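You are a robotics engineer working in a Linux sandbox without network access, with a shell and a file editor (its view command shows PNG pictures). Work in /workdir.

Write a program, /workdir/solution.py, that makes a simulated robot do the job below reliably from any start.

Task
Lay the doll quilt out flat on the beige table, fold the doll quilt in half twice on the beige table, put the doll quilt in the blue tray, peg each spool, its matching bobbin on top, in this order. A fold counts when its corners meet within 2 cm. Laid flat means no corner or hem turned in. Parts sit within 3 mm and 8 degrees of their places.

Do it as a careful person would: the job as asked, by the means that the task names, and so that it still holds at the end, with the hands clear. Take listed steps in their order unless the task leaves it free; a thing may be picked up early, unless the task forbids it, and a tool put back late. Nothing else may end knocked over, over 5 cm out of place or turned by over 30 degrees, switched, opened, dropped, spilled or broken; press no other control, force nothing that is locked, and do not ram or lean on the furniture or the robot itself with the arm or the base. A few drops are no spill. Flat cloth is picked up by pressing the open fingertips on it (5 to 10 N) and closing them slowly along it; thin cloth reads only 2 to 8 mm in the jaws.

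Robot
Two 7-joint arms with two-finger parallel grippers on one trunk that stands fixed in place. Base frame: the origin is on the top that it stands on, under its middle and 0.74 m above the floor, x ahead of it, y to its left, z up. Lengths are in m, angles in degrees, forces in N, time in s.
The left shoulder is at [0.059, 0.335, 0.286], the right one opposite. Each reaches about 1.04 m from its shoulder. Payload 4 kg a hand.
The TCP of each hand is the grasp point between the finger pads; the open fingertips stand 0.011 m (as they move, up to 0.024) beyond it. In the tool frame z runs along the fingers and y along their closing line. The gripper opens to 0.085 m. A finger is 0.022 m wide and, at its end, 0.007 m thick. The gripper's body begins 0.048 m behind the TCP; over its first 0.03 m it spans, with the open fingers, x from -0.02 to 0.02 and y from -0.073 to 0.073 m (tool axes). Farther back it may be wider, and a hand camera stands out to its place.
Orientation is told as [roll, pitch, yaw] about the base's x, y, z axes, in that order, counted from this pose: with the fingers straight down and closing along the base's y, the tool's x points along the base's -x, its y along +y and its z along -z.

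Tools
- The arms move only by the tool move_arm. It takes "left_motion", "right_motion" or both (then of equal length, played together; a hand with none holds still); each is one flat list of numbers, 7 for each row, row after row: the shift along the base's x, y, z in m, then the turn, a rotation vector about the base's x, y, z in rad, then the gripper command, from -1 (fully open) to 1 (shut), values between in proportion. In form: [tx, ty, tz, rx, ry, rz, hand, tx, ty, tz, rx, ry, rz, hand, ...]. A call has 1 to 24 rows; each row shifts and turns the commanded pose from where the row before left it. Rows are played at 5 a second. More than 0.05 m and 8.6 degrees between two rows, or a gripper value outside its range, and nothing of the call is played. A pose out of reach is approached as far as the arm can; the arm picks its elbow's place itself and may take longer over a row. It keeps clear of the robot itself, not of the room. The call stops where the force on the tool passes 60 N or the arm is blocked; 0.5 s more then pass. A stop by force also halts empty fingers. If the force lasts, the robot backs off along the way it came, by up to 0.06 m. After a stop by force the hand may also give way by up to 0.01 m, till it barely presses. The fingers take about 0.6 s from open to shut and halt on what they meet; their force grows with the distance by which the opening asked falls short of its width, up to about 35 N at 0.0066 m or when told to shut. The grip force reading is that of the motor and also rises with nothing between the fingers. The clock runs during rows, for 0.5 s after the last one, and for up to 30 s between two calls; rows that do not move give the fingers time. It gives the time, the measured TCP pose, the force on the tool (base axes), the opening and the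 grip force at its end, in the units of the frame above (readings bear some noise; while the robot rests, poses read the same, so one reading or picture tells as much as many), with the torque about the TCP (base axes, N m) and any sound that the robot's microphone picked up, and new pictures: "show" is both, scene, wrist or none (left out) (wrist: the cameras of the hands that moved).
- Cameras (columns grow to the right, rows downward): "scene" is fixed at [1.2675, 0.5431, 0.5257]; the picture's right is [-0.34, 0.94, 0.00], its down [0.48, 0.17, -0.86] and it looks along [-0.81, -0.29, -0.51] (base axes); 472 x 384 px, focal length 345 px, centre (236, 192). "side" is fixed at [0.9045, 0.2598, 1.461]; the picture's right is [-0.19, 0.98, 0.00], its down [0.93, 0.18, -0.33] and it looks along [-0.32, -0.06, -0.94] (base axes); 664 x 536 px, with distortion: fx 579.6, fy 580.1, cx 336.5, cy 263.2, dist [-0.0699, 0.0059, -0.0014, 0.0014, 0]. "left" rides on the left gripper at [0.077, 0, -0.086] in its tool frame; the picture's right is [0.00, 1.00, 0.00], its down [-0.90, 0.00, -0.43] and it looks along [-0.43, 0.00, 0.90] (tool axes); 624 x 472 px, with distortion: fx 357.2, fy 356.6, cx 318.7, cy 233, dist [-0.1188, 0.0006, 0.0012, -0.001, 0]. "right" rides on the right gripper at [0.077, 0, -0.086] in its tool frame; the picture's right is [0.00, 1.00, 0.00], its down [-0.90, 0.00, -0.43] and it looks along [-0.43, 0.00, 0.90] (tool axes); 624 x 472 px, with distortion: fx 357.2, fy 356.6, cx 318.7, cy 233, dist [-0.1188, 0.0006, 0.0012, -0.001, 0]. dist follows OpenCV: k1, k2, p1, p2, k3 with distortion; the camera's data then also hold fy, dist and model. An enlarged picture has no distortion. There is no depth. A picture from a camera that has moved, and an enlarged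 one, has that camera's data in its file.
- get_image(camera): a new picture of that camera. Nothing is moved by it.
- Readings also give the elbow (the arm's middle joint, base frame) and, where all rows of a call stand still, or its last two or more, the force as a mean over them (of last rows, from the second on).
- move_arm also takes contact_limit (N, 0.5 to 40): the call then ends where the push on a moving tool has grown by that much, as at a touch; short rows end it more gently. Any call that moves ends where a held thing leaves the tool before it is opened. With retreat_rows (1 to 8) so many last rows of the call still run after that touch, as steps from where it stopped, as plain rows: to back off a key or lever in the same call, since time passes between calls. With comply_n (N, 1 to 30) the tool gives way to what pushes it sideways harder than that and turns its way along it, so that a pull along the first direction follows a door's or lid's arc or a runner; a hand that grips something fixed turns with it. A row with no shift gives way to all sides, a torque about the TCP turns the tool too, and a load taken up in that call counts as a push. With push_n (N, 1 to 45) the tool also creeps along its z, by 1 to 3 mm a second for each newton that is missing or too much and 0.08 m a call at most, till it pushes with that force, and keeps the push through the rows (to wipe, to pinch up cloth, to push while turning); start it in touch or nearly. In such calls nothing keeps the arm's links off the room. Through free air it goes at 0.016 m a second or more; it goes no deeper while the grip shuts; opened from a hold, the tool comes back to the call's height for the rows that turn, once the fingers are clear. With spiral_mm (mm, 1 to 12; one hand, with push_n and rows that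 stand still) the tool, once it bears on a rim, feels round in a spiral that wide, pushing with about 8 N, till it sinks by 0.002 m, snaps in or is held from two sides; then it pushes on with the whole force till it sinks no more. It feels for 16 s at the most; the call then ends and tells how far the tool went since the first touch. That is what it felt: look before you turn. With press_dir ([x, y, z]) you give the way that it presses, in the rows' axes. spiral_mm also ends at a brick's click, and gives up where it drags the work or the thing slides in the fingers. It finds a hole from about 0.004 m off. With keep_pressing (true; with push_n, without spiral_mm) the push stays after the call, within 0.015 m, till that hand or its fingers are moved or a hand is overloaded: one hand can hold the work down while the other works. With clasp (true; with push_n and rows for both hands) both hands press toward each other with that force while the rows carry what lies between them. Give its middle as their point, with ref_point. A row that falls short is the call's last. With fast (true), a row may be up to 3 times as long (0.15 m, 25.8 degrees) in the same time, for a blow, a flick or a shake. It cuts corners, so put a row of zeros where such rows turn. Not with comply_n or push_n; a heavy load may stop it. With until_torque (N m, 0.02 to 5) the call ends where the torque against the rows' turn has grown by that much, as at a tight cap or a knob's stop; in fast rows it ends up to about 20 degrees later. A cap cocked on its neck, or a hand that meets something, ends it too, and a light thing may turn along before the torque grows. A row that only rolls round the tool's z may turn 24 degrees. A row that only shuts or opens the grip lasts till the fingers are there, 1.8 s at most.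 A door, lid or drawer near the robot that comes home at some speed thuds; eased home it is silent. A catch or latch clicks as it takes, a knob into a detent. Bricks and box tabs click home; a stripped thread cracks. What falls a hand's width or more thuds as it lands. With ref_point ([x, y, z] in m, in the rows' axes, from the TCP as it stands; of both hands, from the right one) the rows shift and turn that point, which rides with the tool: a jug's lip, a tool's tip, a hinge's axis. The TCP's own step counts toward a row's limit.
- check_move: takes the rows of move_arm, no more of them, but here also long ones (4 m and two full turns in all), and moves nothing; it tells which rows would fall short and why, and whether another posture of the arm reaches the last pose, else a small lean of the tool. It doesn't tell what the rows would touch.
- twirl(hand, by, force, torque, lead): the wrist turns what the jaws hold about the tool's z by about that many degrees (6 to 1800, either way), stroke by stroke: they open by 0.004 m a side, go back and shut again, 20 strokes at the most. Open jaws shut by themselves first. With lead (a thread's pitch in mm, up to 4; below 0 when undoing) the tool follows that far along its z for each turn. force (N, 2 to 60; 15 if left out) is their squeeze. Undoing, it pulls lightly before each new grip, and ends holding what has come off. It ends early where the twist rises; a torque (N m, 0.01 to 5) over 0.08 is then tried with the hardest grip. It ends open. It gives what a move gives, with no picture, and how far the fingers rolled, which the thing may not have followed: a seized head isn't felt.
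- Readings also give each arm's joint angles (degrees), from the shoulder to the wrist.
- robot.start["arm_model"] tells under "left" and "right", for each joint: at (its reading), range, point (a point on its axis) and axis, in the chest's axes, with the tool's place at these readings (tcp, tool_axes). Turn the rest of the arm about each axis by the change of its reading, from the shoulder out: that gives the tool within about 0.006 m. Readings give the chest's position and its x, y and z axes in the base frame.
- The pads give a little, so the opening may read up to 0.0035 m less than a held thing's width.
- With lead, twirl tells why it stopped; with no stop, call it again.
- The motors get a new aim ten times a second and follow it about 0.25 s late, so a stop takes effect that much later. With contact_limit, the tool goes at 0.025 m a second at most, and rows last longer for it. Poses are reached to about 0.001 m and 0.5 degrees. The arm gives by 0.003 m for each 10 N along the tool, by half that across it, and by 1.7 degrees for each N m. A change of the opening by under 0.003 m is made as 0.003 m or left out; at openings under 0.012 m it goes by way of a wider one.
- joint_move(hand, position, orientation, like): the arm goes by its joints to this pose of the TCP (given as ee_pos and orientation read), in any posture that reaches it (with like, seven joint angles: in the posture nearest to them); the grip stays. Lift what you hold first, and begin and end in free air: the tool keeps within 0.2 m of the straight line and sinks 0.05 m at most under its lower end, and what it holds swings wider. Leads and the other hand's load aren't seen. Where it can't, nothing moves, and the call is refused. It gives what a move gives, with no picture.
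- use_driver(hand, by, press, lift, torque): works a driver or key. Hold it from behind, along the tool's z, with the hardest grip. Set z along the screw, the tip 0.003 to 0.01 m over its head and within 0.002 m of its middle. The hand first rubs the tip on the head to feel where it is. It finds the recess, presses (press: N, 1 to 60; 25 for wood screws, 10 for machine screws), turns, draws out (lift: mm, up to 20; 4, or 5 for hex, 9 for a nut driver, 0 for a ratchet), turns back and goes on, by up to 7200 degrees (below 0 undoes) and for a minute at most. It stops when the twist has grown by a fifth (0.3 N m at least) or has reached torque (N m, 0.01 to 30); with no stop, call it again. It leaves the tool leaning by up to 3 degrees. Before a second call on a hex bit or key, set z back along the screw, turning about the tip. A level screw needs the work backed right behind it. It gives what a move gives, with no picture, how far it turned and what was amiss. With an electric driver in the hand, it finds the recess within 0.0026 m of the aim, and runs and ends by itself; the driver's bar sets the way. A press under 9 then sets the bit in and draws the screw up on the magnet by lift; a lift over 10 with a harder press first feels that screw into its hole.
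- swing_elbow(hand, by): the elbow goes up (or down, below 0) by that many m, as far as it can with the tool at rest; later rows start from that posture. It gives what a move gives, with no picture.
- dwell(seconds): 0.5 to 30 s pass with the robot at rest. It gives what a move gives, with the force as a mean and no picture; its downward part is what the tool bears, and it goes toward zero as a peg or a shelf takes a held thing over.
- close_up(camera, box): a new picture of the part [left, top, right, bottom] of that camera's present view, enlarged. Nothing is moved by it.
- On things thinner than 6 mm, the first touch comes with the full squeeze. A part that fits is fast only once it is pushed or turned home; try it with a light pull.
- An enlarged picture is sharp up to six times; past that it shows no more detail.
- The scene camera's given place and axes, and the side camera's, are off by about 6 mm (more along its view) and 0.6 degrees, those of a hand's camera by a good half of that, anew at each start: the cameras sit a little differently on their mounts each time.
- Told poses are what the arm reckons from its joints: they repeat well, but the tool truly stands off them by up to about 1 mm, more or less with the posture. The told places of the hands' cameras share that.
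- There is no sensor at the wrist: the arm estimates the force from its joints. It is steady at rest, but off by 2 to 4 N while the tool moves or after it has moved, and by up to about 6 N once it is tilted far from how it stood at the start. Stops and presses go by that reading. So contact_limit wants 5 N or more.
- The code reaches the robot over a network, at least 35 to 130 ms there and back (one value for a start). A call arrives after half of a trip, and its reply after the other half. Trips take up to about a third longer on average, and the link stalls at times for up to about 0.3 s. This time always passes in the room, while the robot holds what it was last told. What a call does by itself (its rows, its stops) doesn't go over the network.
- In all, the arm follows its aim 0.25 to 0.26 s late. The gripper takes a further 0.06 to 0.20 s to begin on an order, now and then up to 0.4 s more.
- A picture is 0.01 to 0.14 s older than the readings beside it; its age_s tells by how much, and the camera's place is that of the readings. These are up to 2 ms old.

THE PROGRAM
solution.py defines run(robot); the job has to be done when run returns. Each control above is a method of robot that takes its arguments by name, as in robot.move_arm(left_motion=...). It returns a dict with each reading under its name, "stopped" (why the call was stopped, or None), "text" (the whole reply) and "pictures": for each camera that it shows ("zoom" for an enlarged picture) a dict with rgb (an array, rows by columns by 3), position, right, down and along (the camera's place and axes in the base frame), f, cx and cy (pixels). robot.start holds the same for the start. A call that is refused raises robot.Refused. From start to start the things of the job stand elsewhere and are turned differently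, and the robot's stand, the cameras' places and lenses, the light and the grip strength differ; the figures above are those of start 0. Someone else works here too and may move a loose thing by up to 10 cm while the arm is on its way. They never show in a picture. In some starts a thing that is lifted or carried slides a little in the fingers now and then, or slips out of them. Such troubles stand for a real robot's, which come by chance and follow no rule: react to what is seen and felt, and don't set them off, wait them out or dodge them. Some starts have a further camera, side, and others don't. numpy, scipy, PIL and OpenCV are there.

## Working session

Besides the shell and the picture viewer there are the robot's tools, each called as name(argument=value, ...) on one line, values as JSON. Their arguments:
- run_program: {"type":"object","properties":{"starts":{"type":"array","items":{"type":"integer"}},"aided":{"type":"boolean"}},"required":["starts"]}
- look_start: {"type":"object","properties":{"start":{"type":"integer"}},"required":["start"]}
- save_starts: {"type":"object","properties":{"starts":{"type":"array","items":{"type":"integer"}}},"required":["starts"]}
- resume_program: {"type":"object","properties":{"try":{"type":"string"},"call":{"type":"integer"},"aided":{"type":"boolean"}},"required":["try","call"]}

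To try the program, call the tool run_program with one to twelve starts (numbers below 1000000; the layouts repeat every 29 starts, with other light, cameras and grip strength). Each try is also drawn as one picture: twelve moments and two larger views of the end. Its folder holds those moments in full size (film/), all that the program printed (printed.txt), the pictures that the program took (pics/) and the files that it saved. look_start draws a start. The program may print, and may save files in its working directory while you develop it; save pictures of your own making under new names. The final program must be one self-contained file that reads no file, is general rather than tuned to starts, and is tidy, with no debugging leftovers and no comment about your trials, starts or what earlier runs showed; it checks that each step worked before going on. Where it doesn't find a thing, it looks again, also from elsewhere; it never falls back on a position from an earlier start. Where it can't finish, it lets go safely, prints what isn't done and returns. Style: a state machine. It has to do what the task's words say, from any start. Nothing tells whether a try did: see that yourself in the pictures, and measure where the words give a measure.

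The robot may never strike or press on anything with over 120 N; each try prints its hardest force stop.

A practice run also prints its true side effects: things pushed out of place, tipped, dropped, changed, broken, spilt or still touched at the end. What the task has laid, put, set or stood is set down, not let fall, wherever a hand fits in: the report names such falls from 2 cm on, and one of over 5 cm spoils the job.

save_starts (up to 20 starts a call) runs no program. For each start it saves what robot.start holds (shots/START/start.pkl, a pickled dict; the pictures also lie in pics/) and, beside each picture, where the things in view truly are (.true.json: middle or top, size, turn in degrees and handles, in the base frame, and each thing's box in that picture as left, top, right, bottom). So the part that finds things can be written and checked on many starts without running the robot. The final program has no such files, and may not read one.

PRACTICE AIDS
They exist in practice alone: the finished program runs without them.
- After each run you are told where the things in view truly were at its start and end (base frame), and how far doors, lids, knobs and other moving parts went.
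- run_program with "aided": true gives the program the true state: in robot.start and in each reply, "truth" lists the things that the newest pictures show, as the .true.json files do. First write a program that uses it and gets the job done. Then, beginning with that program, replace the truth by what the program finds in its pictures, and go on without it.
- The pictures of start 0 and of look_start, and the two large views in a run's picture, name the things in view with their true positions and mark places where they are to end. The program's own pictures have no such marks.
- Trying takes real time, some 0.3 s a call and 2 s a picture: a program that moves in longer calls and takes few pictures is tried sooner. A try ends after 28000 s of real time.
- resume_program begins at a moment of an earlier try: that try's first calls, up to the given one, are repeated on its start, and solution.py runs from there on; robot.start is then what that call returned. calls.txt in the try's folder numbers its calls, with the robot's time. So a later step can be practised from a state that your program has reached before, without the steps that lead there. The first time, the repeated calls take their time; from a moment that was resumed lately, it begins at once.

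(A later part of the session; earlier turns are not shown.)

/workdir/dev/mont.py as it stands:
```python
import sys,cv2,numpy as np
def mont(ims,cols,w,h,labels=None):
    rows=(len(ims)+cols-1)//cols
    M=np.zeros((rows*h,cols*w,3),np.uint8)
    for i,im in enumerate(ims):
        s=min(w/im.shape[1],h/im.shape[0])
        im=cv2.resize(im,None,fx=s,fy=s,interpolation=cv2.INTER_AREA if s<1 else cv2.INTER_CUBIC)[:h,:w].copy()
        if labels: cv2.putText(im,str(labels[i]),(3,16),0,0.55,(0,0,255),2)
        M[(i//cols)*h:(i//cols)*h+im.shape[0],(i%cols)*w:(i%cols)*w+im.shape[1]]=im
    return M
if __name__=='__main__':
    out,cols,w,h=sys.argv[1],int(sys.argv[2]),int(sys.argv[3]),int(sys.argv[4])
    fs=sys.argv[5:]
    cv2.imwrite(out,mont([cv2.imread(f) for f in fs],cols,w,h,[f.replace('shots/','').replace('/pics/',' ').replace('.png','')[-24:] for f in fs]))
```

View /workdir/view/a.png

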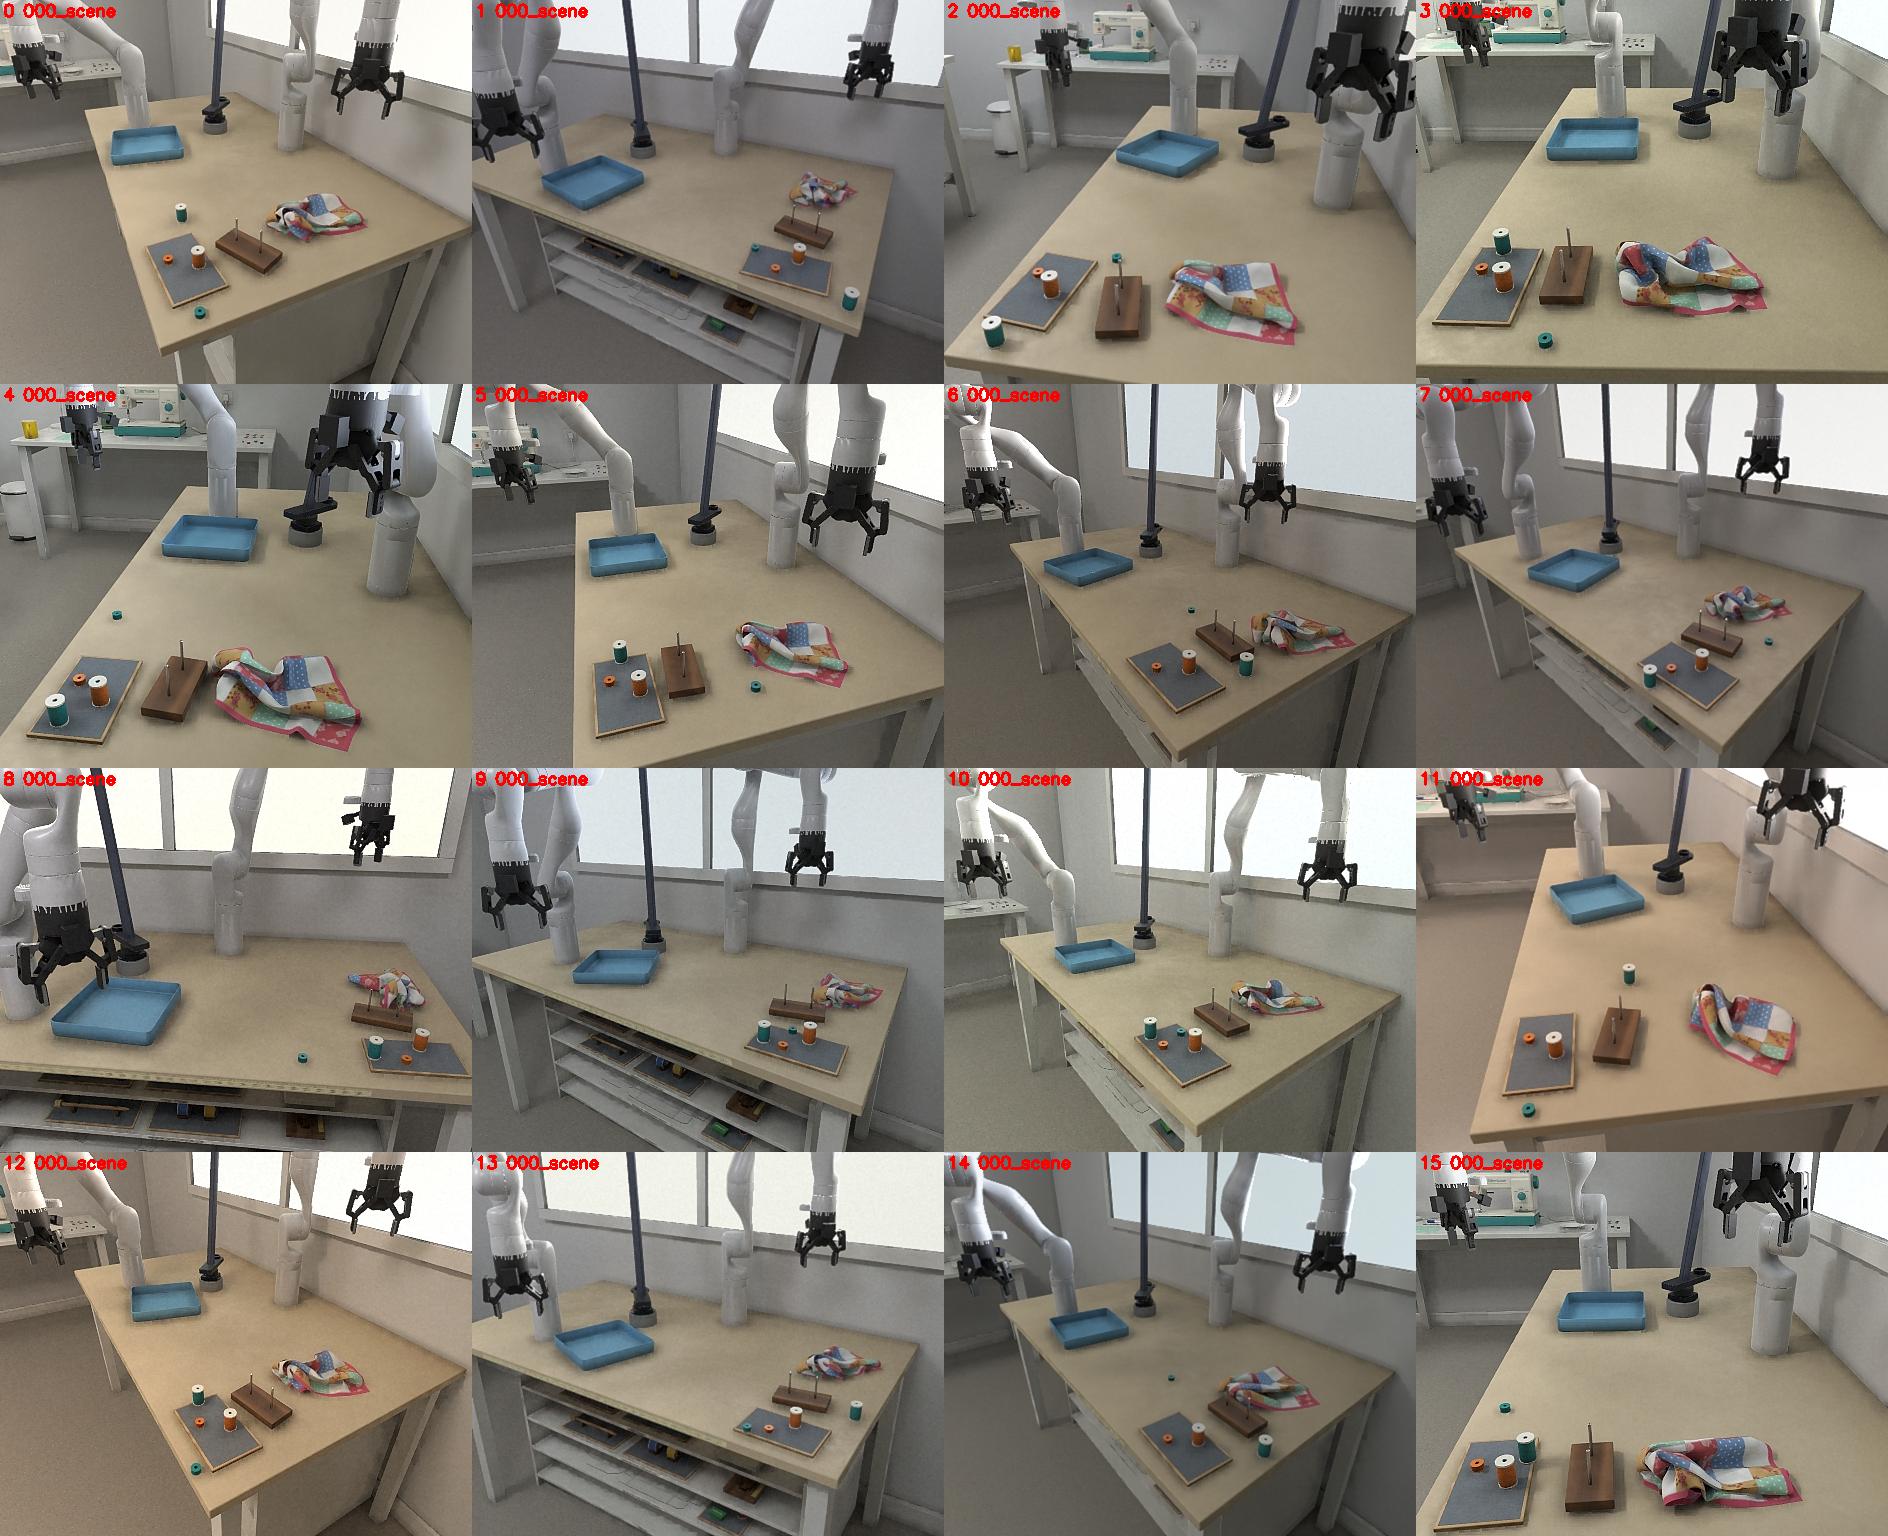

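View /workdir/view/b.png

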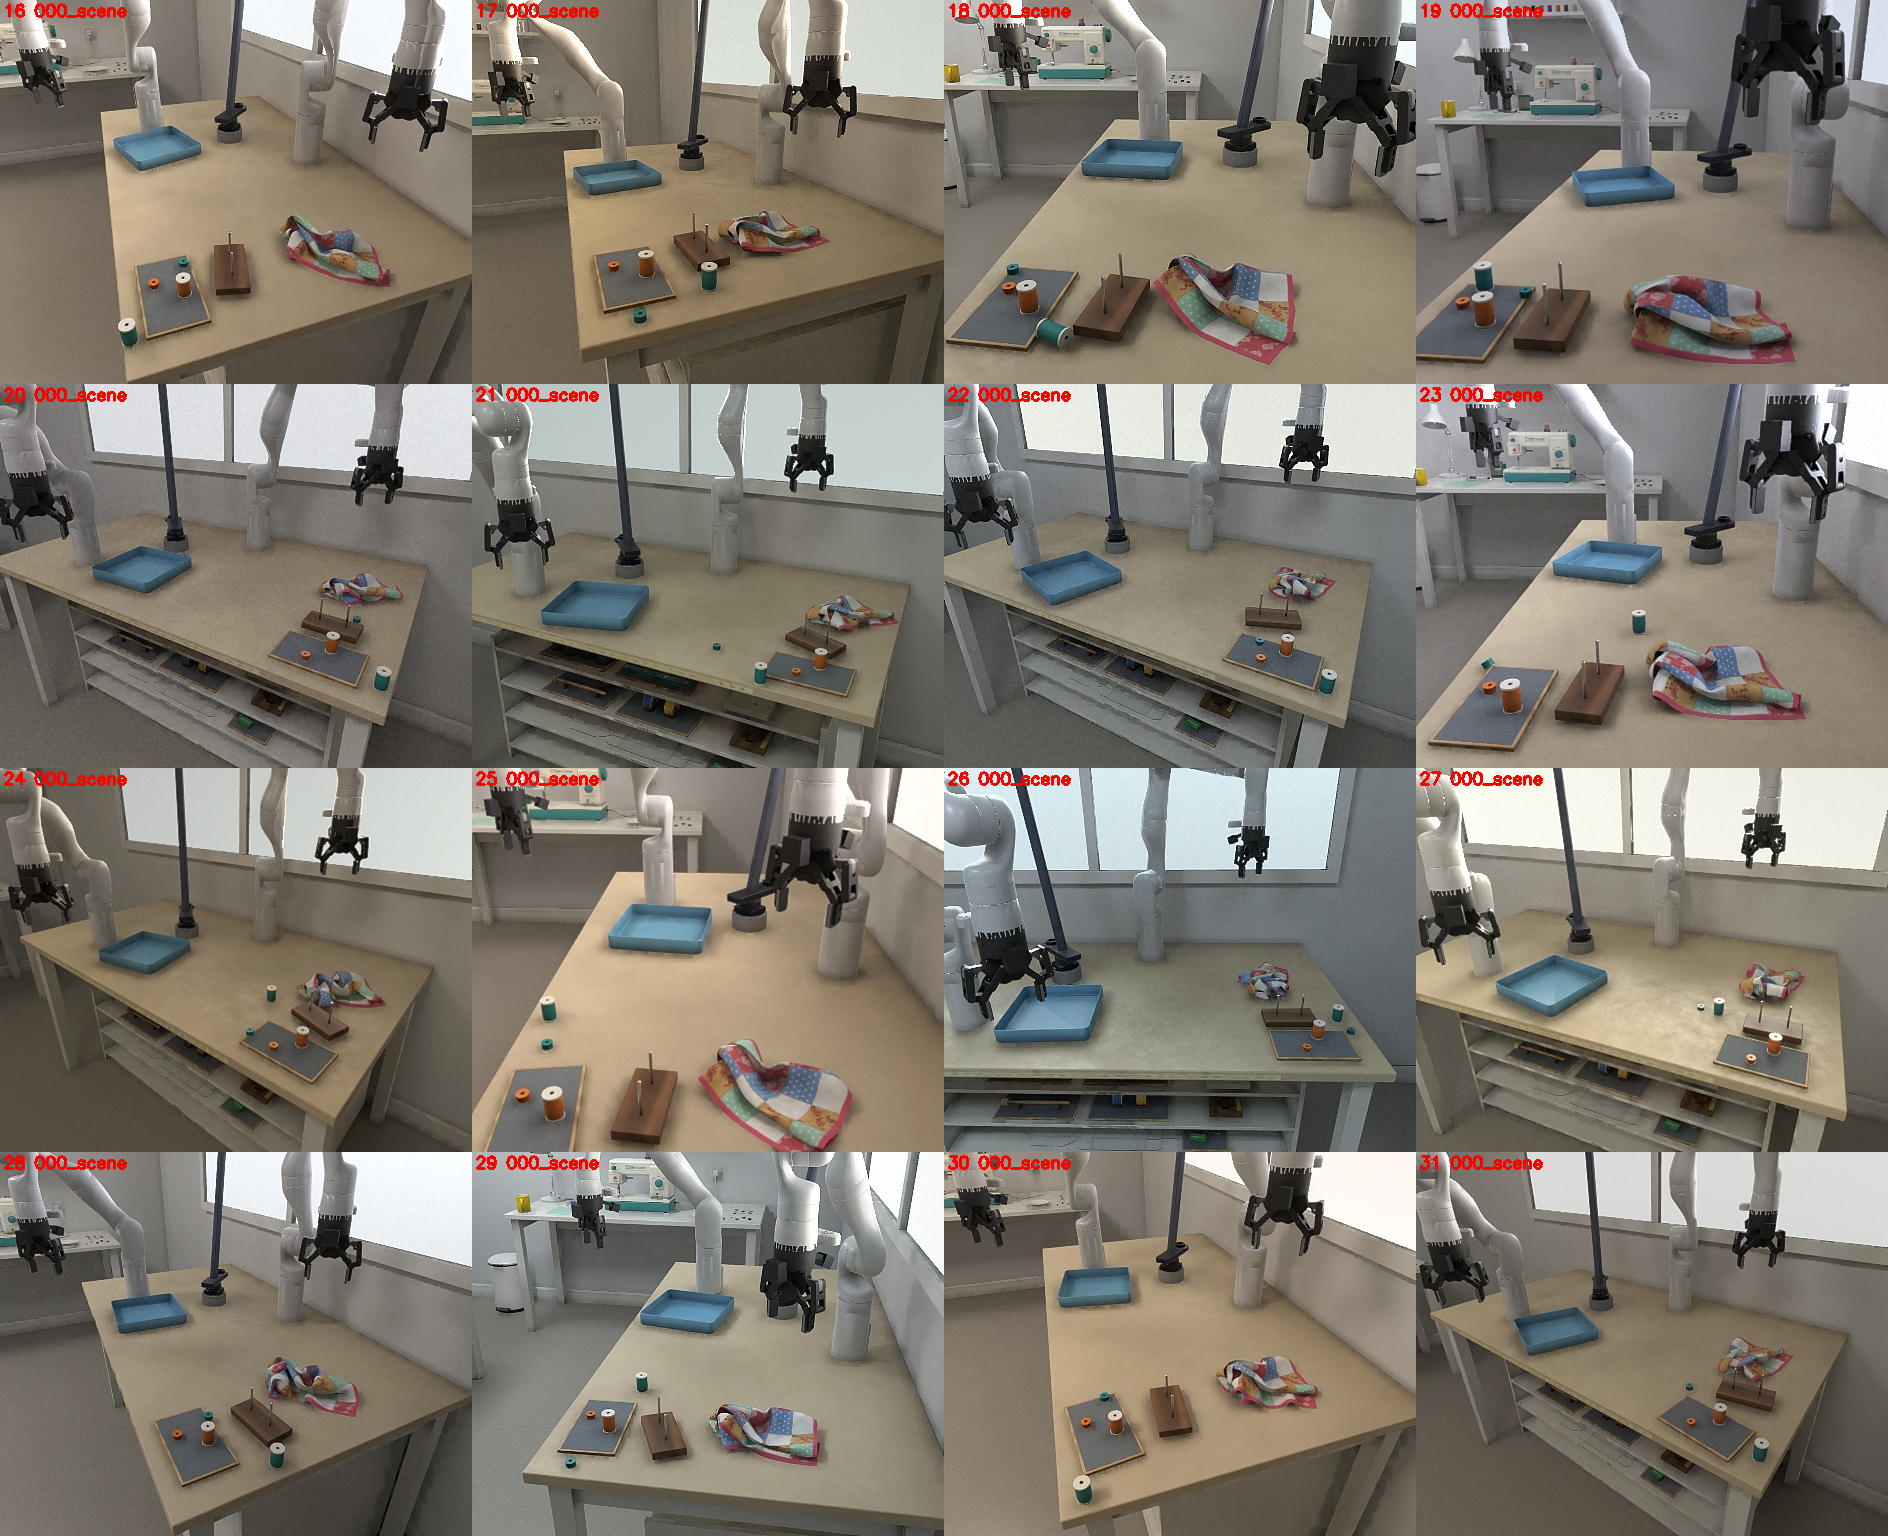

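```bash
cd /workdir; cat > dev/summ2.py <<'E'
import json,glob,pickle,numpy as np
for s in range(32):
    d=pickle.load(open(f'shots/{s}/start.pkl','rb'))
    T={}
    for f in glob.glob(f'shots/{s}/pics/*.true.json'):
        for t in json.load(open(f))['things']: T[t['name']]=t
    o=f"{s} {'side' if 'side' in d['pictures'] else '----'} "
    for n,t in T.items():
        if n in('basket',): continue
        if n=='beige table':
            if t['top']!=[0.172,0.082,0.0] : o+=str(t)
            continue
        c=t['centre']
        if s>=18 or t.get('tilt'): o+=f" {''.join(w[0] for w in n.split())}({c[0]:.2f},{c[1]:.2f},{c[2]:.3f}{' T'+str(t['tilt']) if t.get('tilt') else ''})"
    print(o,len(T))
E
python3 dev/summ2.py
```

```text
0 side  9
1 side  9
2 side  9
3 side  9
4 side  9
5 side  9
6 side  9
7 side  9
8 side  9
9 side  9
10 side  9
11 side  9
12 side  9
13 side  9
14 side  9
15 side  9
16 side  9
17 side  9
18 side  dq(0.55,0.45,0.021) ps(0.68,0.36,0.042) tqs(0.78,0.36,0.013 T90) tb(0.76,0.16,0.014) oqs(0.78,0.28,0.030) ob(0.78,0.21,0.014) bt(0.24,-0.19,0.020) 9
19 side  dq(0.56,0.48,0.022) ps(0.71,0.35,0.042) tqs(0.76,0.20,0.030) tb(0.71,0.26,0.014) oqs(0.79,0.30,0.030) ob(0.80,0.23,0.014) bt(0.24,-0.16,0.020) 9
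20 side  dq(0.53,0.49,0.018) ps(0.69,0.34,0.042) tqs(0.90,0.34,0.022) tb(0.67,0.42,0.006) oqs(0.78,0.29,0.030) ob(0.79,0.22,0.014) bt(0.21,-0.13,0.020) 9
21 side  dq(0.56,0.50,0.020) ps(0.67,0.34,0.042) tqs(0.78,0.14,0.022) tb(0.60,0.10,0.006) oqs(0.78,0.29,0.030) ob(0.79,0.22,0.014) bt(0.28,-0.15,0.020) 9
22 side  dq(0.49,0.50,0.022) ps(0.64,0.33,0.042) tqs(0.90,0.31,0.022) tb(0.73,0.25,0.014) oqs(0.78,0.29,0.030) ob(0.79,0.22,0.014) bt(0.24,-0.18,0.020) 9
23 side  dq(0.53,0.45,0.019) ps(0.68,0.35,0.042) tqs(0.47,0.23,0.022) tb(0.76,0.16,0.010 T34) oqs(0.79,0.31,0.030) ob(0.79,0.24,0.014) bt(0.25,-0.14,0.020) 9
24 side  dq(0.55,0.45,0.021) ps(0.68,0.36,0.042) tqs(0.56,0.26,0.022) tb(0.72,0.18,0.014) oqs(0.77,0.29,0.030) ob(0.78,0.22,0.014) bt(0.20,-0.14,0.020) 9
25 side  dq(0.52,0.47,0.018) ps(0.67,0.38,0.042) tqs(0.66,0.05,0.022) tb(0.70,0.13,0.006) oqs(0.78,0.30,0.030) ob(0.80,0.23,0.014) bt(0.22,-0.12,0.020) 9
26 side  dq(0.52,0.44,0.021) ps(0.68,0.31,0.042) tqs(0.77,0.41,0.022) tb(0.83,0.38,0.006) oqs(0.78,0.29,0.030) ob(0.79,0.22,0.014) bt(0.20,-0.15,0.020) 9
27 side  dq(0.52,0.47,0.019) ps(0.71,0.33,0.042) tqs(0.58,0.25,0.022) tb(0.54,0.22,0.006) oqs(0.78,0.28,0.030) ob(0.79,0.21,0.014) bt(0.26,-0.14,0.020) 9
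28 side  dq(0.51,0.44,0.023) ps(0.68,0.38,0.042) tqs(0.79,0.44,0.022) tb(0.71,0.26,0.014) oqs(0.78,0.29,0.030) ob(0.79,0.22,0.014) bt(0.22,-0.19,0.020) 9
29 side  dq(0.53,0.48,0.019) ps(0.69,0.37,0.042) tqs(0.63,0.17,0.022) tb(0.89,0.34,0.006) oqs(0.77,0.28,0.030) ob(0.79,0.22,0.014) bt(0.26,-0.17,0.020) 9
30 side  dq(0.49,0.50,0.022) ps(0.67,0.35,0.042) tqs(0.92,0.31,0.022) tb(0.70,0.19,0.014) oqs(0.77,0.28,0.030) ob(0.78,0.21,0.014) bt(0.22,-0.19,0.020) 9
31 side  dq(0.54,0.45,0.016) ps(0.70,0.37,0.042) tqs(0.90,0.33,0.022) tb(0.63,0.24,0.006) oqs(0.78,0.28,0.030) ob(0.78,0.21,0.014) bt(0.24,-0.16,0.020) 9
```

```bash
cd /workdir; python3 dev/mont.py view/a.png 4 468 354 $(for i in $(seq 0 15); do echo shots/$i/pics/000_left.png; done); python3 - <<'E'
import pickle,numpy as np
for s in range(0,32,3):
    d=pickle.load(open(f'/workdir/shots/{s}/start.pkl','rb'))
    print(s,d['left_joint angles'],d['right_joint angles'],d['left_orientation'],d['pictures']['side']['position'], d['pictures']['left']['f'],d['pictures']['left']['cx'],d['pictures']['left']['dist'])
E
```

```text
0 [-8.9, 22.8, 31.2, 85.6, -12.1, 74.9, -138.6] [-44.2, 46.5, -82.9, 90.9, 46.3, 84.3, 138.3] [0.0, 0.0, 0.0] [0.9045 0.2598 1.461 ] 357.2 318.7 [-0.1188  0.0006  0.0012 -0.001   0.    ]
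3 [-4.1, 17.5, 27.5, 88.0, -8.2, 76.5, -147.5] [41.7, 31.9, 67.1, 94.0, -30.3, 74.6, -149.3] [0.0, 0.0, 0.0] [ 0.7217 -0.1567  1.1243] 357.2 318.7 [-0.1188  0.0006  0.0012 -0.001   0.    ]
6 [21.4, 15.1, 48.8, 102.3, -12.3, 68.1, -148.9] [-44.2, 46.4, -83.0, 90.9, 46.3, 84.2, 138.3] [-0.1, 0.0, 0.0] [ 0.2458 -0.2183  1.198 ] 357.2 318.7 [-0.1188  0.0006  0.0012 -0.001   0.    ]
9 [-2.9, 7.7, 20.7, 98.0, -2.7, 74.8, -155.8] [41.7, 31.8, 67.2, 94.0, -30.3, 74.6, -149.3] [0.1, 0.1, 0.0] [0.7732 0.1406 1.1588] 357.2 318.7 [-0.1188  0.0006  0.0012 -0.001   0.    ]
12 [-18.6, 9.0, 22.0, 88.2, -3.4, 83.5, -139.2] [-37.3, 32.0, -57.8, 91.1, 28.1, 72.5, 154.8] [0.0, 0.0, 0.0] [ 0.6255 -0.2009  1.1601] 357.2 318.7 [-0.1188  0.0006  0.0012 -0.001   0.    ]
15 [-3.8, 9.7, 21.1, 87.6, -3.5, 83.4, -154.9] [41.7, 31.9, 67.1, 93.9, -30.4, 74.7, -149.3] [0.0, 0.0, 0.0] [-0.005   0.0075  1.1753] 357.2 318.7 [-0.1188  0.0006  0.0012 -0.001   0.    ]
18 [-16.0, 27.1, 26.2, 83.4, -12.2, 72.3, -136.5] [-42.0, 38.6, -71.0, 91.0, 37.2, 77.5, 146.4] [0.0, 0.0, 0.0] [0.7667 0.1339 1.1676] 357.2 318.7 [-0.1188  0.0006  0.0012 -0.001   0.    ]
21 [13.7, 5.9, 38.5, 93.2, -3.7, 82.1, -154.9] [-37.2, 32.0, -57.7, 91.1, 28.1, 72.5, 154.8] [0.0, 0.0, 0.0] [0.0549 0.0106 1.1533] 357.2 318.7 [-0.1188  0.0006  0.0012 -0.001   0.    ]
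24 [15.0, 13.7, 46.4, 86.9, -10.0, 83.6, -148.4] [-37.2, 32.0, -57.8, 91.1, 28.1, 72.5, 154.8] [0.0, 0.0, 0.1] [0.7007 0.2496 1.1775] 357.2 318.7 [-0.1188  0.0006  0.0012 -0.001   0.    ]
27 [-11.0, 4.7, 24.7, 94.9, -2.0, 80.8, -144.0] [-37.2, 32.0, -57.8, 91.1, 28.1, 72.5, 154.9] [0.0, 0.0, 0.0] [0.6126 0.2184 1.1921] 357.2 318.7 [-0.1188  0.0006  0.0012 -0.001   0.    ]
30 [23.0, 23.0, 67.4, 85.2, -21.2, 85.8, -135.7] [41.7, 31.9, 67.1, 94.0, -30.2, 74.6, -149.3] [0.0, 0.0, 0.0] [0.7111 0.0153 1.1777] 357.2 318.7 [-0.1188  0.0006  0.0012 -0.001   0.    ]
```

View /workdir/view/a.png

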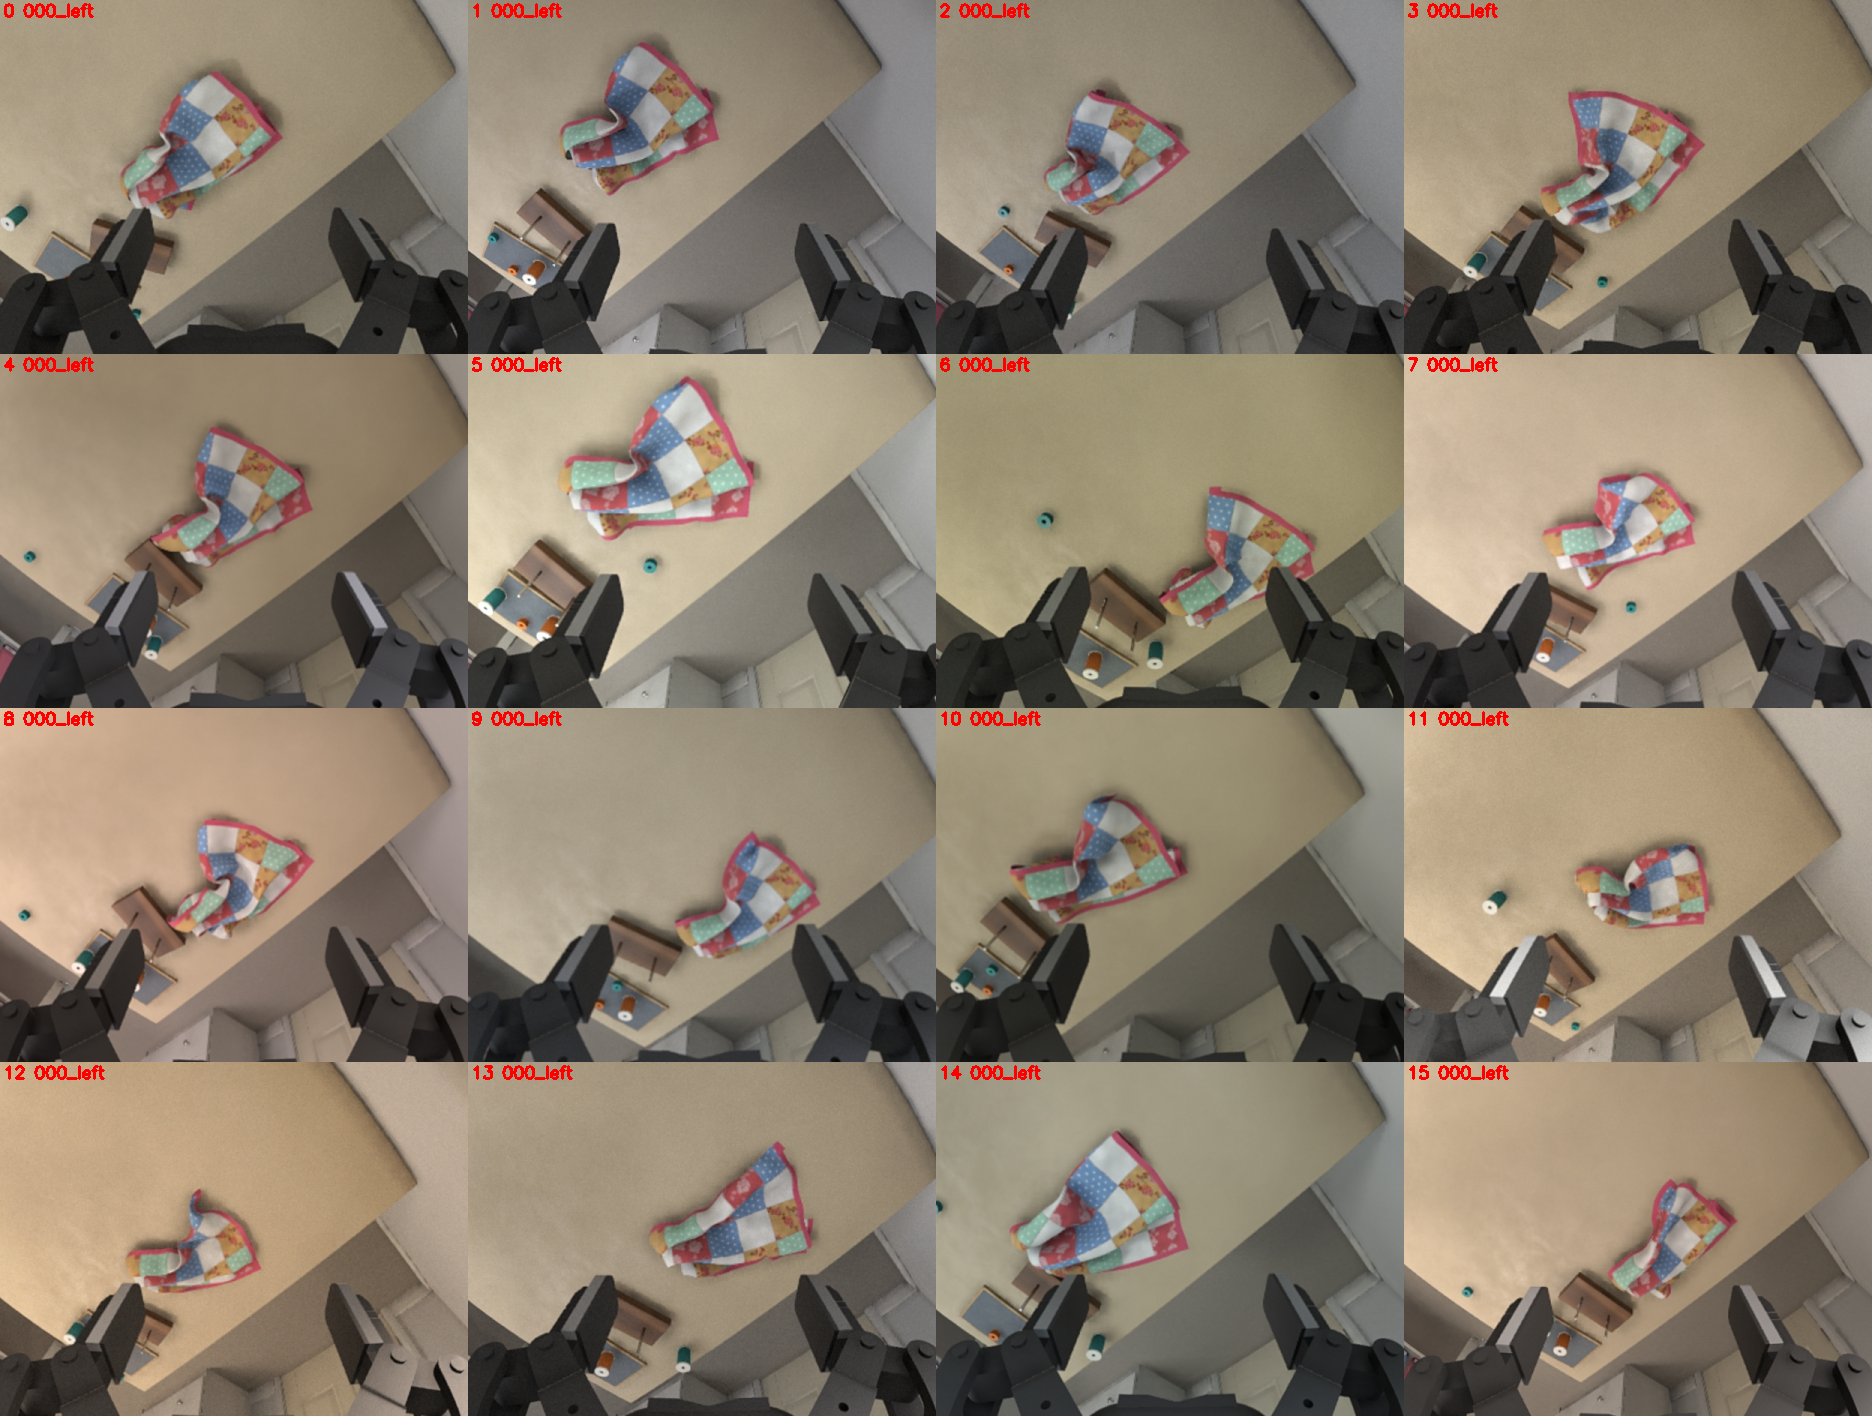

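```bash
cd /workdir; cat > dev/lib0.py <<'E'
import numpy as np, cv2, time, pickle
from scipy.spatial.transform import Rotation as Rot
DOWN=np.diag([-1.,1.,-1.])
def orient(yaw,lean=0.,roll=0.):
    # lean>0: fingers tip toward the camera's side, so the camera comes over the tips
    return Rot.from_euler('z',yaw,degrees=True).as_matrix()@Rot.from_euler('yx',[lean,roll],degrees=True).as_matrix()@DOWN
def gcmd(w): return float(np.clip(1-2*w/0.085,-1,1))
BASE={'left':np.array([0.06,0.33]),'right':np.array([0.06,-0.33])}
class Bot:
    def __init__(s,robot):
        s.r=robot; s.last=robot.start; s.grip={h:(-1. if robot.start[h+'_finger_gap']>0.08 else 1. if robot.start[h+'_finger_gap']<0.012 else gcmd(robot.start[h+'_finger_gap'])) for h in('left','right')}; s.t0=time.time(); s.n=0
    def pos(s,h): return np.array(s.last[h+'_ee_pos'])
    def rot(s,h): return Rot.from_euler('xyz',s.last[h+'_orientation'],degrees=True).as_matrix()@DOWN
    def rep(s,tag,hs=('left','right')):
        l=s.last
        print(f"[{tag}] t={l['time_s']:.1f} real={time.time()-s.t0:.0f} stop={l['stopped']}")
        for h in hs: print('    ',h,l[h+'_ee_pos'],l[h+'_orientation'],'F',l[h+'_ft_force'],'gap',l[h+'_finger_gap'],l[h+'_finger_force'],l[h+'_joint angles'])
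        for t in l.get('truth') or []:
            if isinstance(t,dict) and t['name']=='doll quilt': print('     Q',t.get('own_corners'),t.get('lies_open'),t.get('top_z'))
    def raw(s,rows,**k):
        n=len(next(iter(rows.values())))
        for i in range(0,n,24):
            s.last=s.r.move_arm(**{h+'_motion':[float(x) for x in np.array(r[i:i+24]).ravel()] for h,r in rows.items()},**k)
            for h,r in rows.items(): s.grip[h]=float(r[i:i+24][-1][6])
            if s.last['stopped']: break
        return s.last
    def path(s,ways,step=0.04,**k):
        # ways: {hand:[(pos,R or None,grip or None[,turn]),...]}
        cur={h:(s.pos(h),s.rot(h),s.grip[h]) for h in ways}; rows={h:[] for h in ways}
        for i in range(len(next(iter(ways.values())))):
            seg={};n=1
            for h in ways:
                w=ways[h][i];p0,R0,g0=cur[h]
                p=p0 if w[0] is None else np.array(w[0],float);R=R0 if w[1] is None else w[1];g=g0 if w[2] is None else w[2]
                rv=Rot.from_matrix(R@R0.T).as_rotvec()
                n=max(n,int(np.ceil(np.linalg.norm(p-p0)/step-1e-6)),int(np.ceil(np.linalg.norm(rv)/np.radians(8.4))))
                seg[h]=(p-p0,rv,g);cur[h]=(p,R,g)
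            for h in ways:
                d,rv,g=seg[h]
                rows[h]+=[[*(d/n),*(rv/n),g]]*n
        return s.raw(rows,**k)
    def go(s,h,p=None,R=None,g=None,step=0.04,**k): return s.path({h:[(p,R,g)]},step,**k)
    def yaw(s,h):
        y=s.rot(h)[:,1]; return np.degrees(np.arctan2(-y[0],y[1]))
    def fly(s,h,p,yaw,lean=0,g=None):
        p0=s.pos(h);p=np.array(p,float);y0=s.yaw(h)
        az=lambda q:np.degrees(np.arctan2(*(q[:2]-BASE[h])[::-1]))
        sg=-1 if h=='left' else 1
        j7=s.last[h+'_joint angles'][6]
        d=(yaw-y0+180)%360-180
        d=min((d,d+360,d-360),key=lambda d:abs(j7+sg*(d-(az(p)-az(p0)))))
        z=s.rot(h)[:,2]; l0=np.degrees(np.arcsin(-(z[0]*np.cos(np.radians(y0))+z[1]*np.sin(np.radians(y0)))))
        n=int(max(np.linalg.norm(p-p0)/0.048,np.hypot(d,lean-l0)/8.2))+1
        return s.path({h:[(p0+(p-p0)*t,orient(y0+d*t,l0+(lean-l0)*t),g) for t in np.linspace(0,1,n+1)[1:]]},0.05)
    def pic(s,cam,box=None):
        r=s.r.get_image(camera=cam) if box is None else s.r.close_up(camera=cam,box=box)
        s.last=r if 'left_ee_pos' in r else s.last
        return r
def truth(r,name):
    T=r.get('truth')
    if isinstance(T,dict): T=T.get('things')
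    for t in T or []:
        if t['name']==name: return t
E
cat > dev/e1.py <<'E'
def run(robot):
    b=Bot(robot); print(robot.start.keys()); print(robot.start.get('truth'))
    q=truth(robot.start,'doll quilt'); C=np.array(q['own_corners'])
    b.rep('start')
    c=np.array(q['centre'])
    b.fly('left',[c[0],c[1],0.25],-150,25); b.rep('look')
    r=b.pic('left'); print(r.keys()); print(r['text']); b.rep('pic')
    r=b.pic('left',[156,60,468,296]); print(r.keys()); print(r['text']); print({k:(v if k!='rgb' else v.shape) for k,v in r['pictures']['zoom'].items()}); b.rep('zoom')
    g=C[3].copy(); d=c-g; d[2]=0; d/=np.linalg.norm(d); g=g+d*0.015
    yaw=np.degrees(np.arctan2(d[1],d[0]))-90
    b.fly('left',[g[0],g[1],0.06],yaw,0,gcmd(0.04)); b.rep('above')
    b.pic('left')
    b.go('left',[g[0],g[1],0.0],step=0.005,contact_limit=6); b.rep('touch'); print(b.last['text'])
    b.raw({'left':[[0,0,0,0,0,0,x] for x in list(np.linspace(b.grip['left'],1,8))+[1,1]]},push_n=7); b.rep('closed'); print(b.last['text'])
    b.pic('left')
    b.go('left',[g[0],g[1],0.12],step=0.03); b.rep('up')
    b.go('left',[c[0],c[1],0.36],step=0.03); b.rep('up')
    b.pic('left'); b.pic('scene'); b.rep('pics')
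    b.go('left',[0.42,0.2,0.42],step=0.03); b.rep('over')
    b.pic('scene'); b.rep('pics')
E
cat dev/lib0.py dev/e1.py > solution.py
```

```text
(no output)
```

run_program(starts=[0], aided=true)

```text
start 0: the program ran to its end; ended at 26 s after 14 calls; force stops 0; side effects: dq top is still touched; picture: runs/003_start0/film.png
truly, at the start (base frame, m): doll quilt middle [0.53, 0.477, 0.019], its own corners [[0.569, 0.499, 0.003], [0.582, 0.421, 0.001], [0.423, 0.541, 0.001], [0.497, 0.623, 0.001]], 26% lying open; beige table top [0.172, 0.082, 0.0], turned 45.0 degrees; basket top [0.26, -0.167, 0.004], turned 35.0 degrees; peg stand middle [0.693, 0.369, 0.042], turned 70.0 degrees; teal quilting spool middle [0.627, 0.167, 0.022], turned -77.0 degrees; teal bobbin middle [0.885, 0.338, 0.006], turned -5.0 degrees; orange quilting spool middle [0.774, 0.284, 0.03], turned 47.0 degrees; orange bobbin middle [0.785, 0.217, 0.014], turned 47.0 degrees; blue tray middle [0.26, -0.167, 0.02], turned 35.0 degrees
truly, at the end (base frame, m): doll quilt middle [0.403, 0.186, 0.221], its own corners [[0.364, 0.159, 0.057], [0.392, 0.147, 0.048], [0.39, 0.248, 0.259], [0.414, 0.201, 0.305]], 13% lying open; beige table top [0.172, 0.082, 0.0], turned 45.0 degrees; basket top [0.26, -0.167, 0.004], turned 35.0 degrees; peg stand middle [0.693, 0.369, 0.042], turned 70.0 degrees; teal quilting spool middle [0.627, 0.167, 0.022], turned -77.0 degrees; teal bobbin middle [0.885, 0.338, 0.006], turned -5.0 degrees; orange quilting spool middle [0.774, 0.284, 0.03], turned 47.0 degrees; orange bobbin middle [0.785, 0.217, 0.014], turned 47.0 degrees; blue tray middle [0.26, -0.167, 0.02], turned 35.0 degrees
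0, -0.1]
right_ft_force: [-0.2, -0.9, 0.9]
right_mean force: [-0.07, -0.96, 0.91]
right_moment: [0.17, -0.05, 0.05]
right_finger_gap: 0.0853
right_finger_force: 0.1
right_joint angles: [-44.2, 46.5, -82.9, 90.9, 46.3, 84.3, 138.3]
right_elbow: [0.268, -0.547, 0.58]
left joints allow a turn about the tool's z of: [200.0, -240.0]
chest position: [-0.0002, -0.0004, 0.2859]
chest axes: [[1.0, 0.0, 0.0001], [0.0, 1.0, 0.0001], [-0.0001, -0.0001, 1.0]]
[up] t=20.6 real=78 stop=None
     left [0.4989, 0.6082, 0.1156] [0.3, -0.1, -167.5] F [-1.7, -0.4, 0.9] gap 0.0017 35.1 [-39.2, 40.2, -10.9, 86.5, 8.3, 54.4, 13.4]
     right [0.4992, -0.3357, 0.2436] [0.0, 0.0, -0.1] F [-0.1, -1.0, 1.0] gap 0.0853 0.1 [-44.2, 46.5, -82.9, 90.9, 46.3, 84.3, 138.3]
     Q [[0.577, 0.502, 0.001], [0.581, 0.419, 0.001], [0.427, 0.568, 0.001], [0.494, 0.656, 0.008]] 0.29 0.107
[up] t=23.2 real=91 stop=None
     left [0.5291, 0.4766, 0.3593] [0.3, -0.2, -167.6] F [-0.6, -1.1, -0.2] gap 0.0017 35.1 [-24.8, 25.8, -12.6, 64.3, 5.2, 90.7, 1.1]
     right [0.4993, -0.3357, 0.2436] [0.0, 0.0, -0.1] F [-0.2, -1.0, 1.0] gap 0.0853 0.0 [-44.1, 46.5, -82.9, 90.9, 46.3, 84.3, 138.3]
     Q [[0.46, 0.48, 0.001], [0.538, 0.429, 0.001], [0.498, 0.522, 0.199], [0.523, 0.479, 0.244]] 0.12 0.351
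[pics] t=23.2 real=94 stop=None
     left [0.5291, 0.4766, 0.3593] [0.3, -0.2, -167.6] F [-0.6, -1.1, -0.2] gap 0.0017 35.1 [-24.8, 25.8, -12.6, 64.3, 5.2, 90.7, 1.1]
     right [0.4993, -0.3357, 0.2436] [0.0, 0.0, -0.1] F [-0.2, -1.0, 1.0] gap 0.0853 0.0 [-44.1, 46.5, -82.9, 90.9, 46.3, 84.3, 138.3]
     Q [[0.46, 0.48, 0.001], [0.538, 0.429, 0.001], [0.498, 0.522, 0.199], [0.523, 0.479, 0.244]] 0.12 0.351
[over] t=26.3 real=105 stop=None
     left [0.4205, 0.2008, 0.4203] [0.3, 0.0, -167.6] F [-0.6, 0.9, 0.4] gap 0.0017 34.4 [2.4, 10.7, -21.7, 74.6, 3.7, 95.3, -35.8]
     right [0.4993, -0.3357, 0.2436] [0.0, 0.0, -0.1] F [-0.2, -1.0, 0.9] gap 0.0853 0.1 [-44.1, 46.5, -82.9, 90.9, 46.3, 84.3, 138.3]
     Q [[0.361, 0.157, 0.058], [0.385, 0.147, 0.049], [0.385, 0.245, 0.258], [0.414, 0.2, 0.305]] 0.13 0.412
[pics] t=26.3 real=106 stop=None
     left [0.4205, 0.2008, 0.4203] [0.3, 0.0, -167.6] F [-0.6, 0.9, 0.4] gap 0.0017 34.4 [2.4, 10.7, -21.7, 74.6, 3.7, 95.3, -35.8]
     right [0.4993, -0.3357, 0.2436] [0.0, 0.0, -0.1] F [-0.2, -1.0, 0.9] gap 0.0853 0.1 [-44.1, 46.5, -82.9, 90.9, 46.3, 84.3, 138.3]
     Q [[0.361, 0.157, 0.058], [0.385, 0.147, 0.049], [0.385, 0.245, 0.258], [0.414, 0.2, 0.305]] 0.13 0.412
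```

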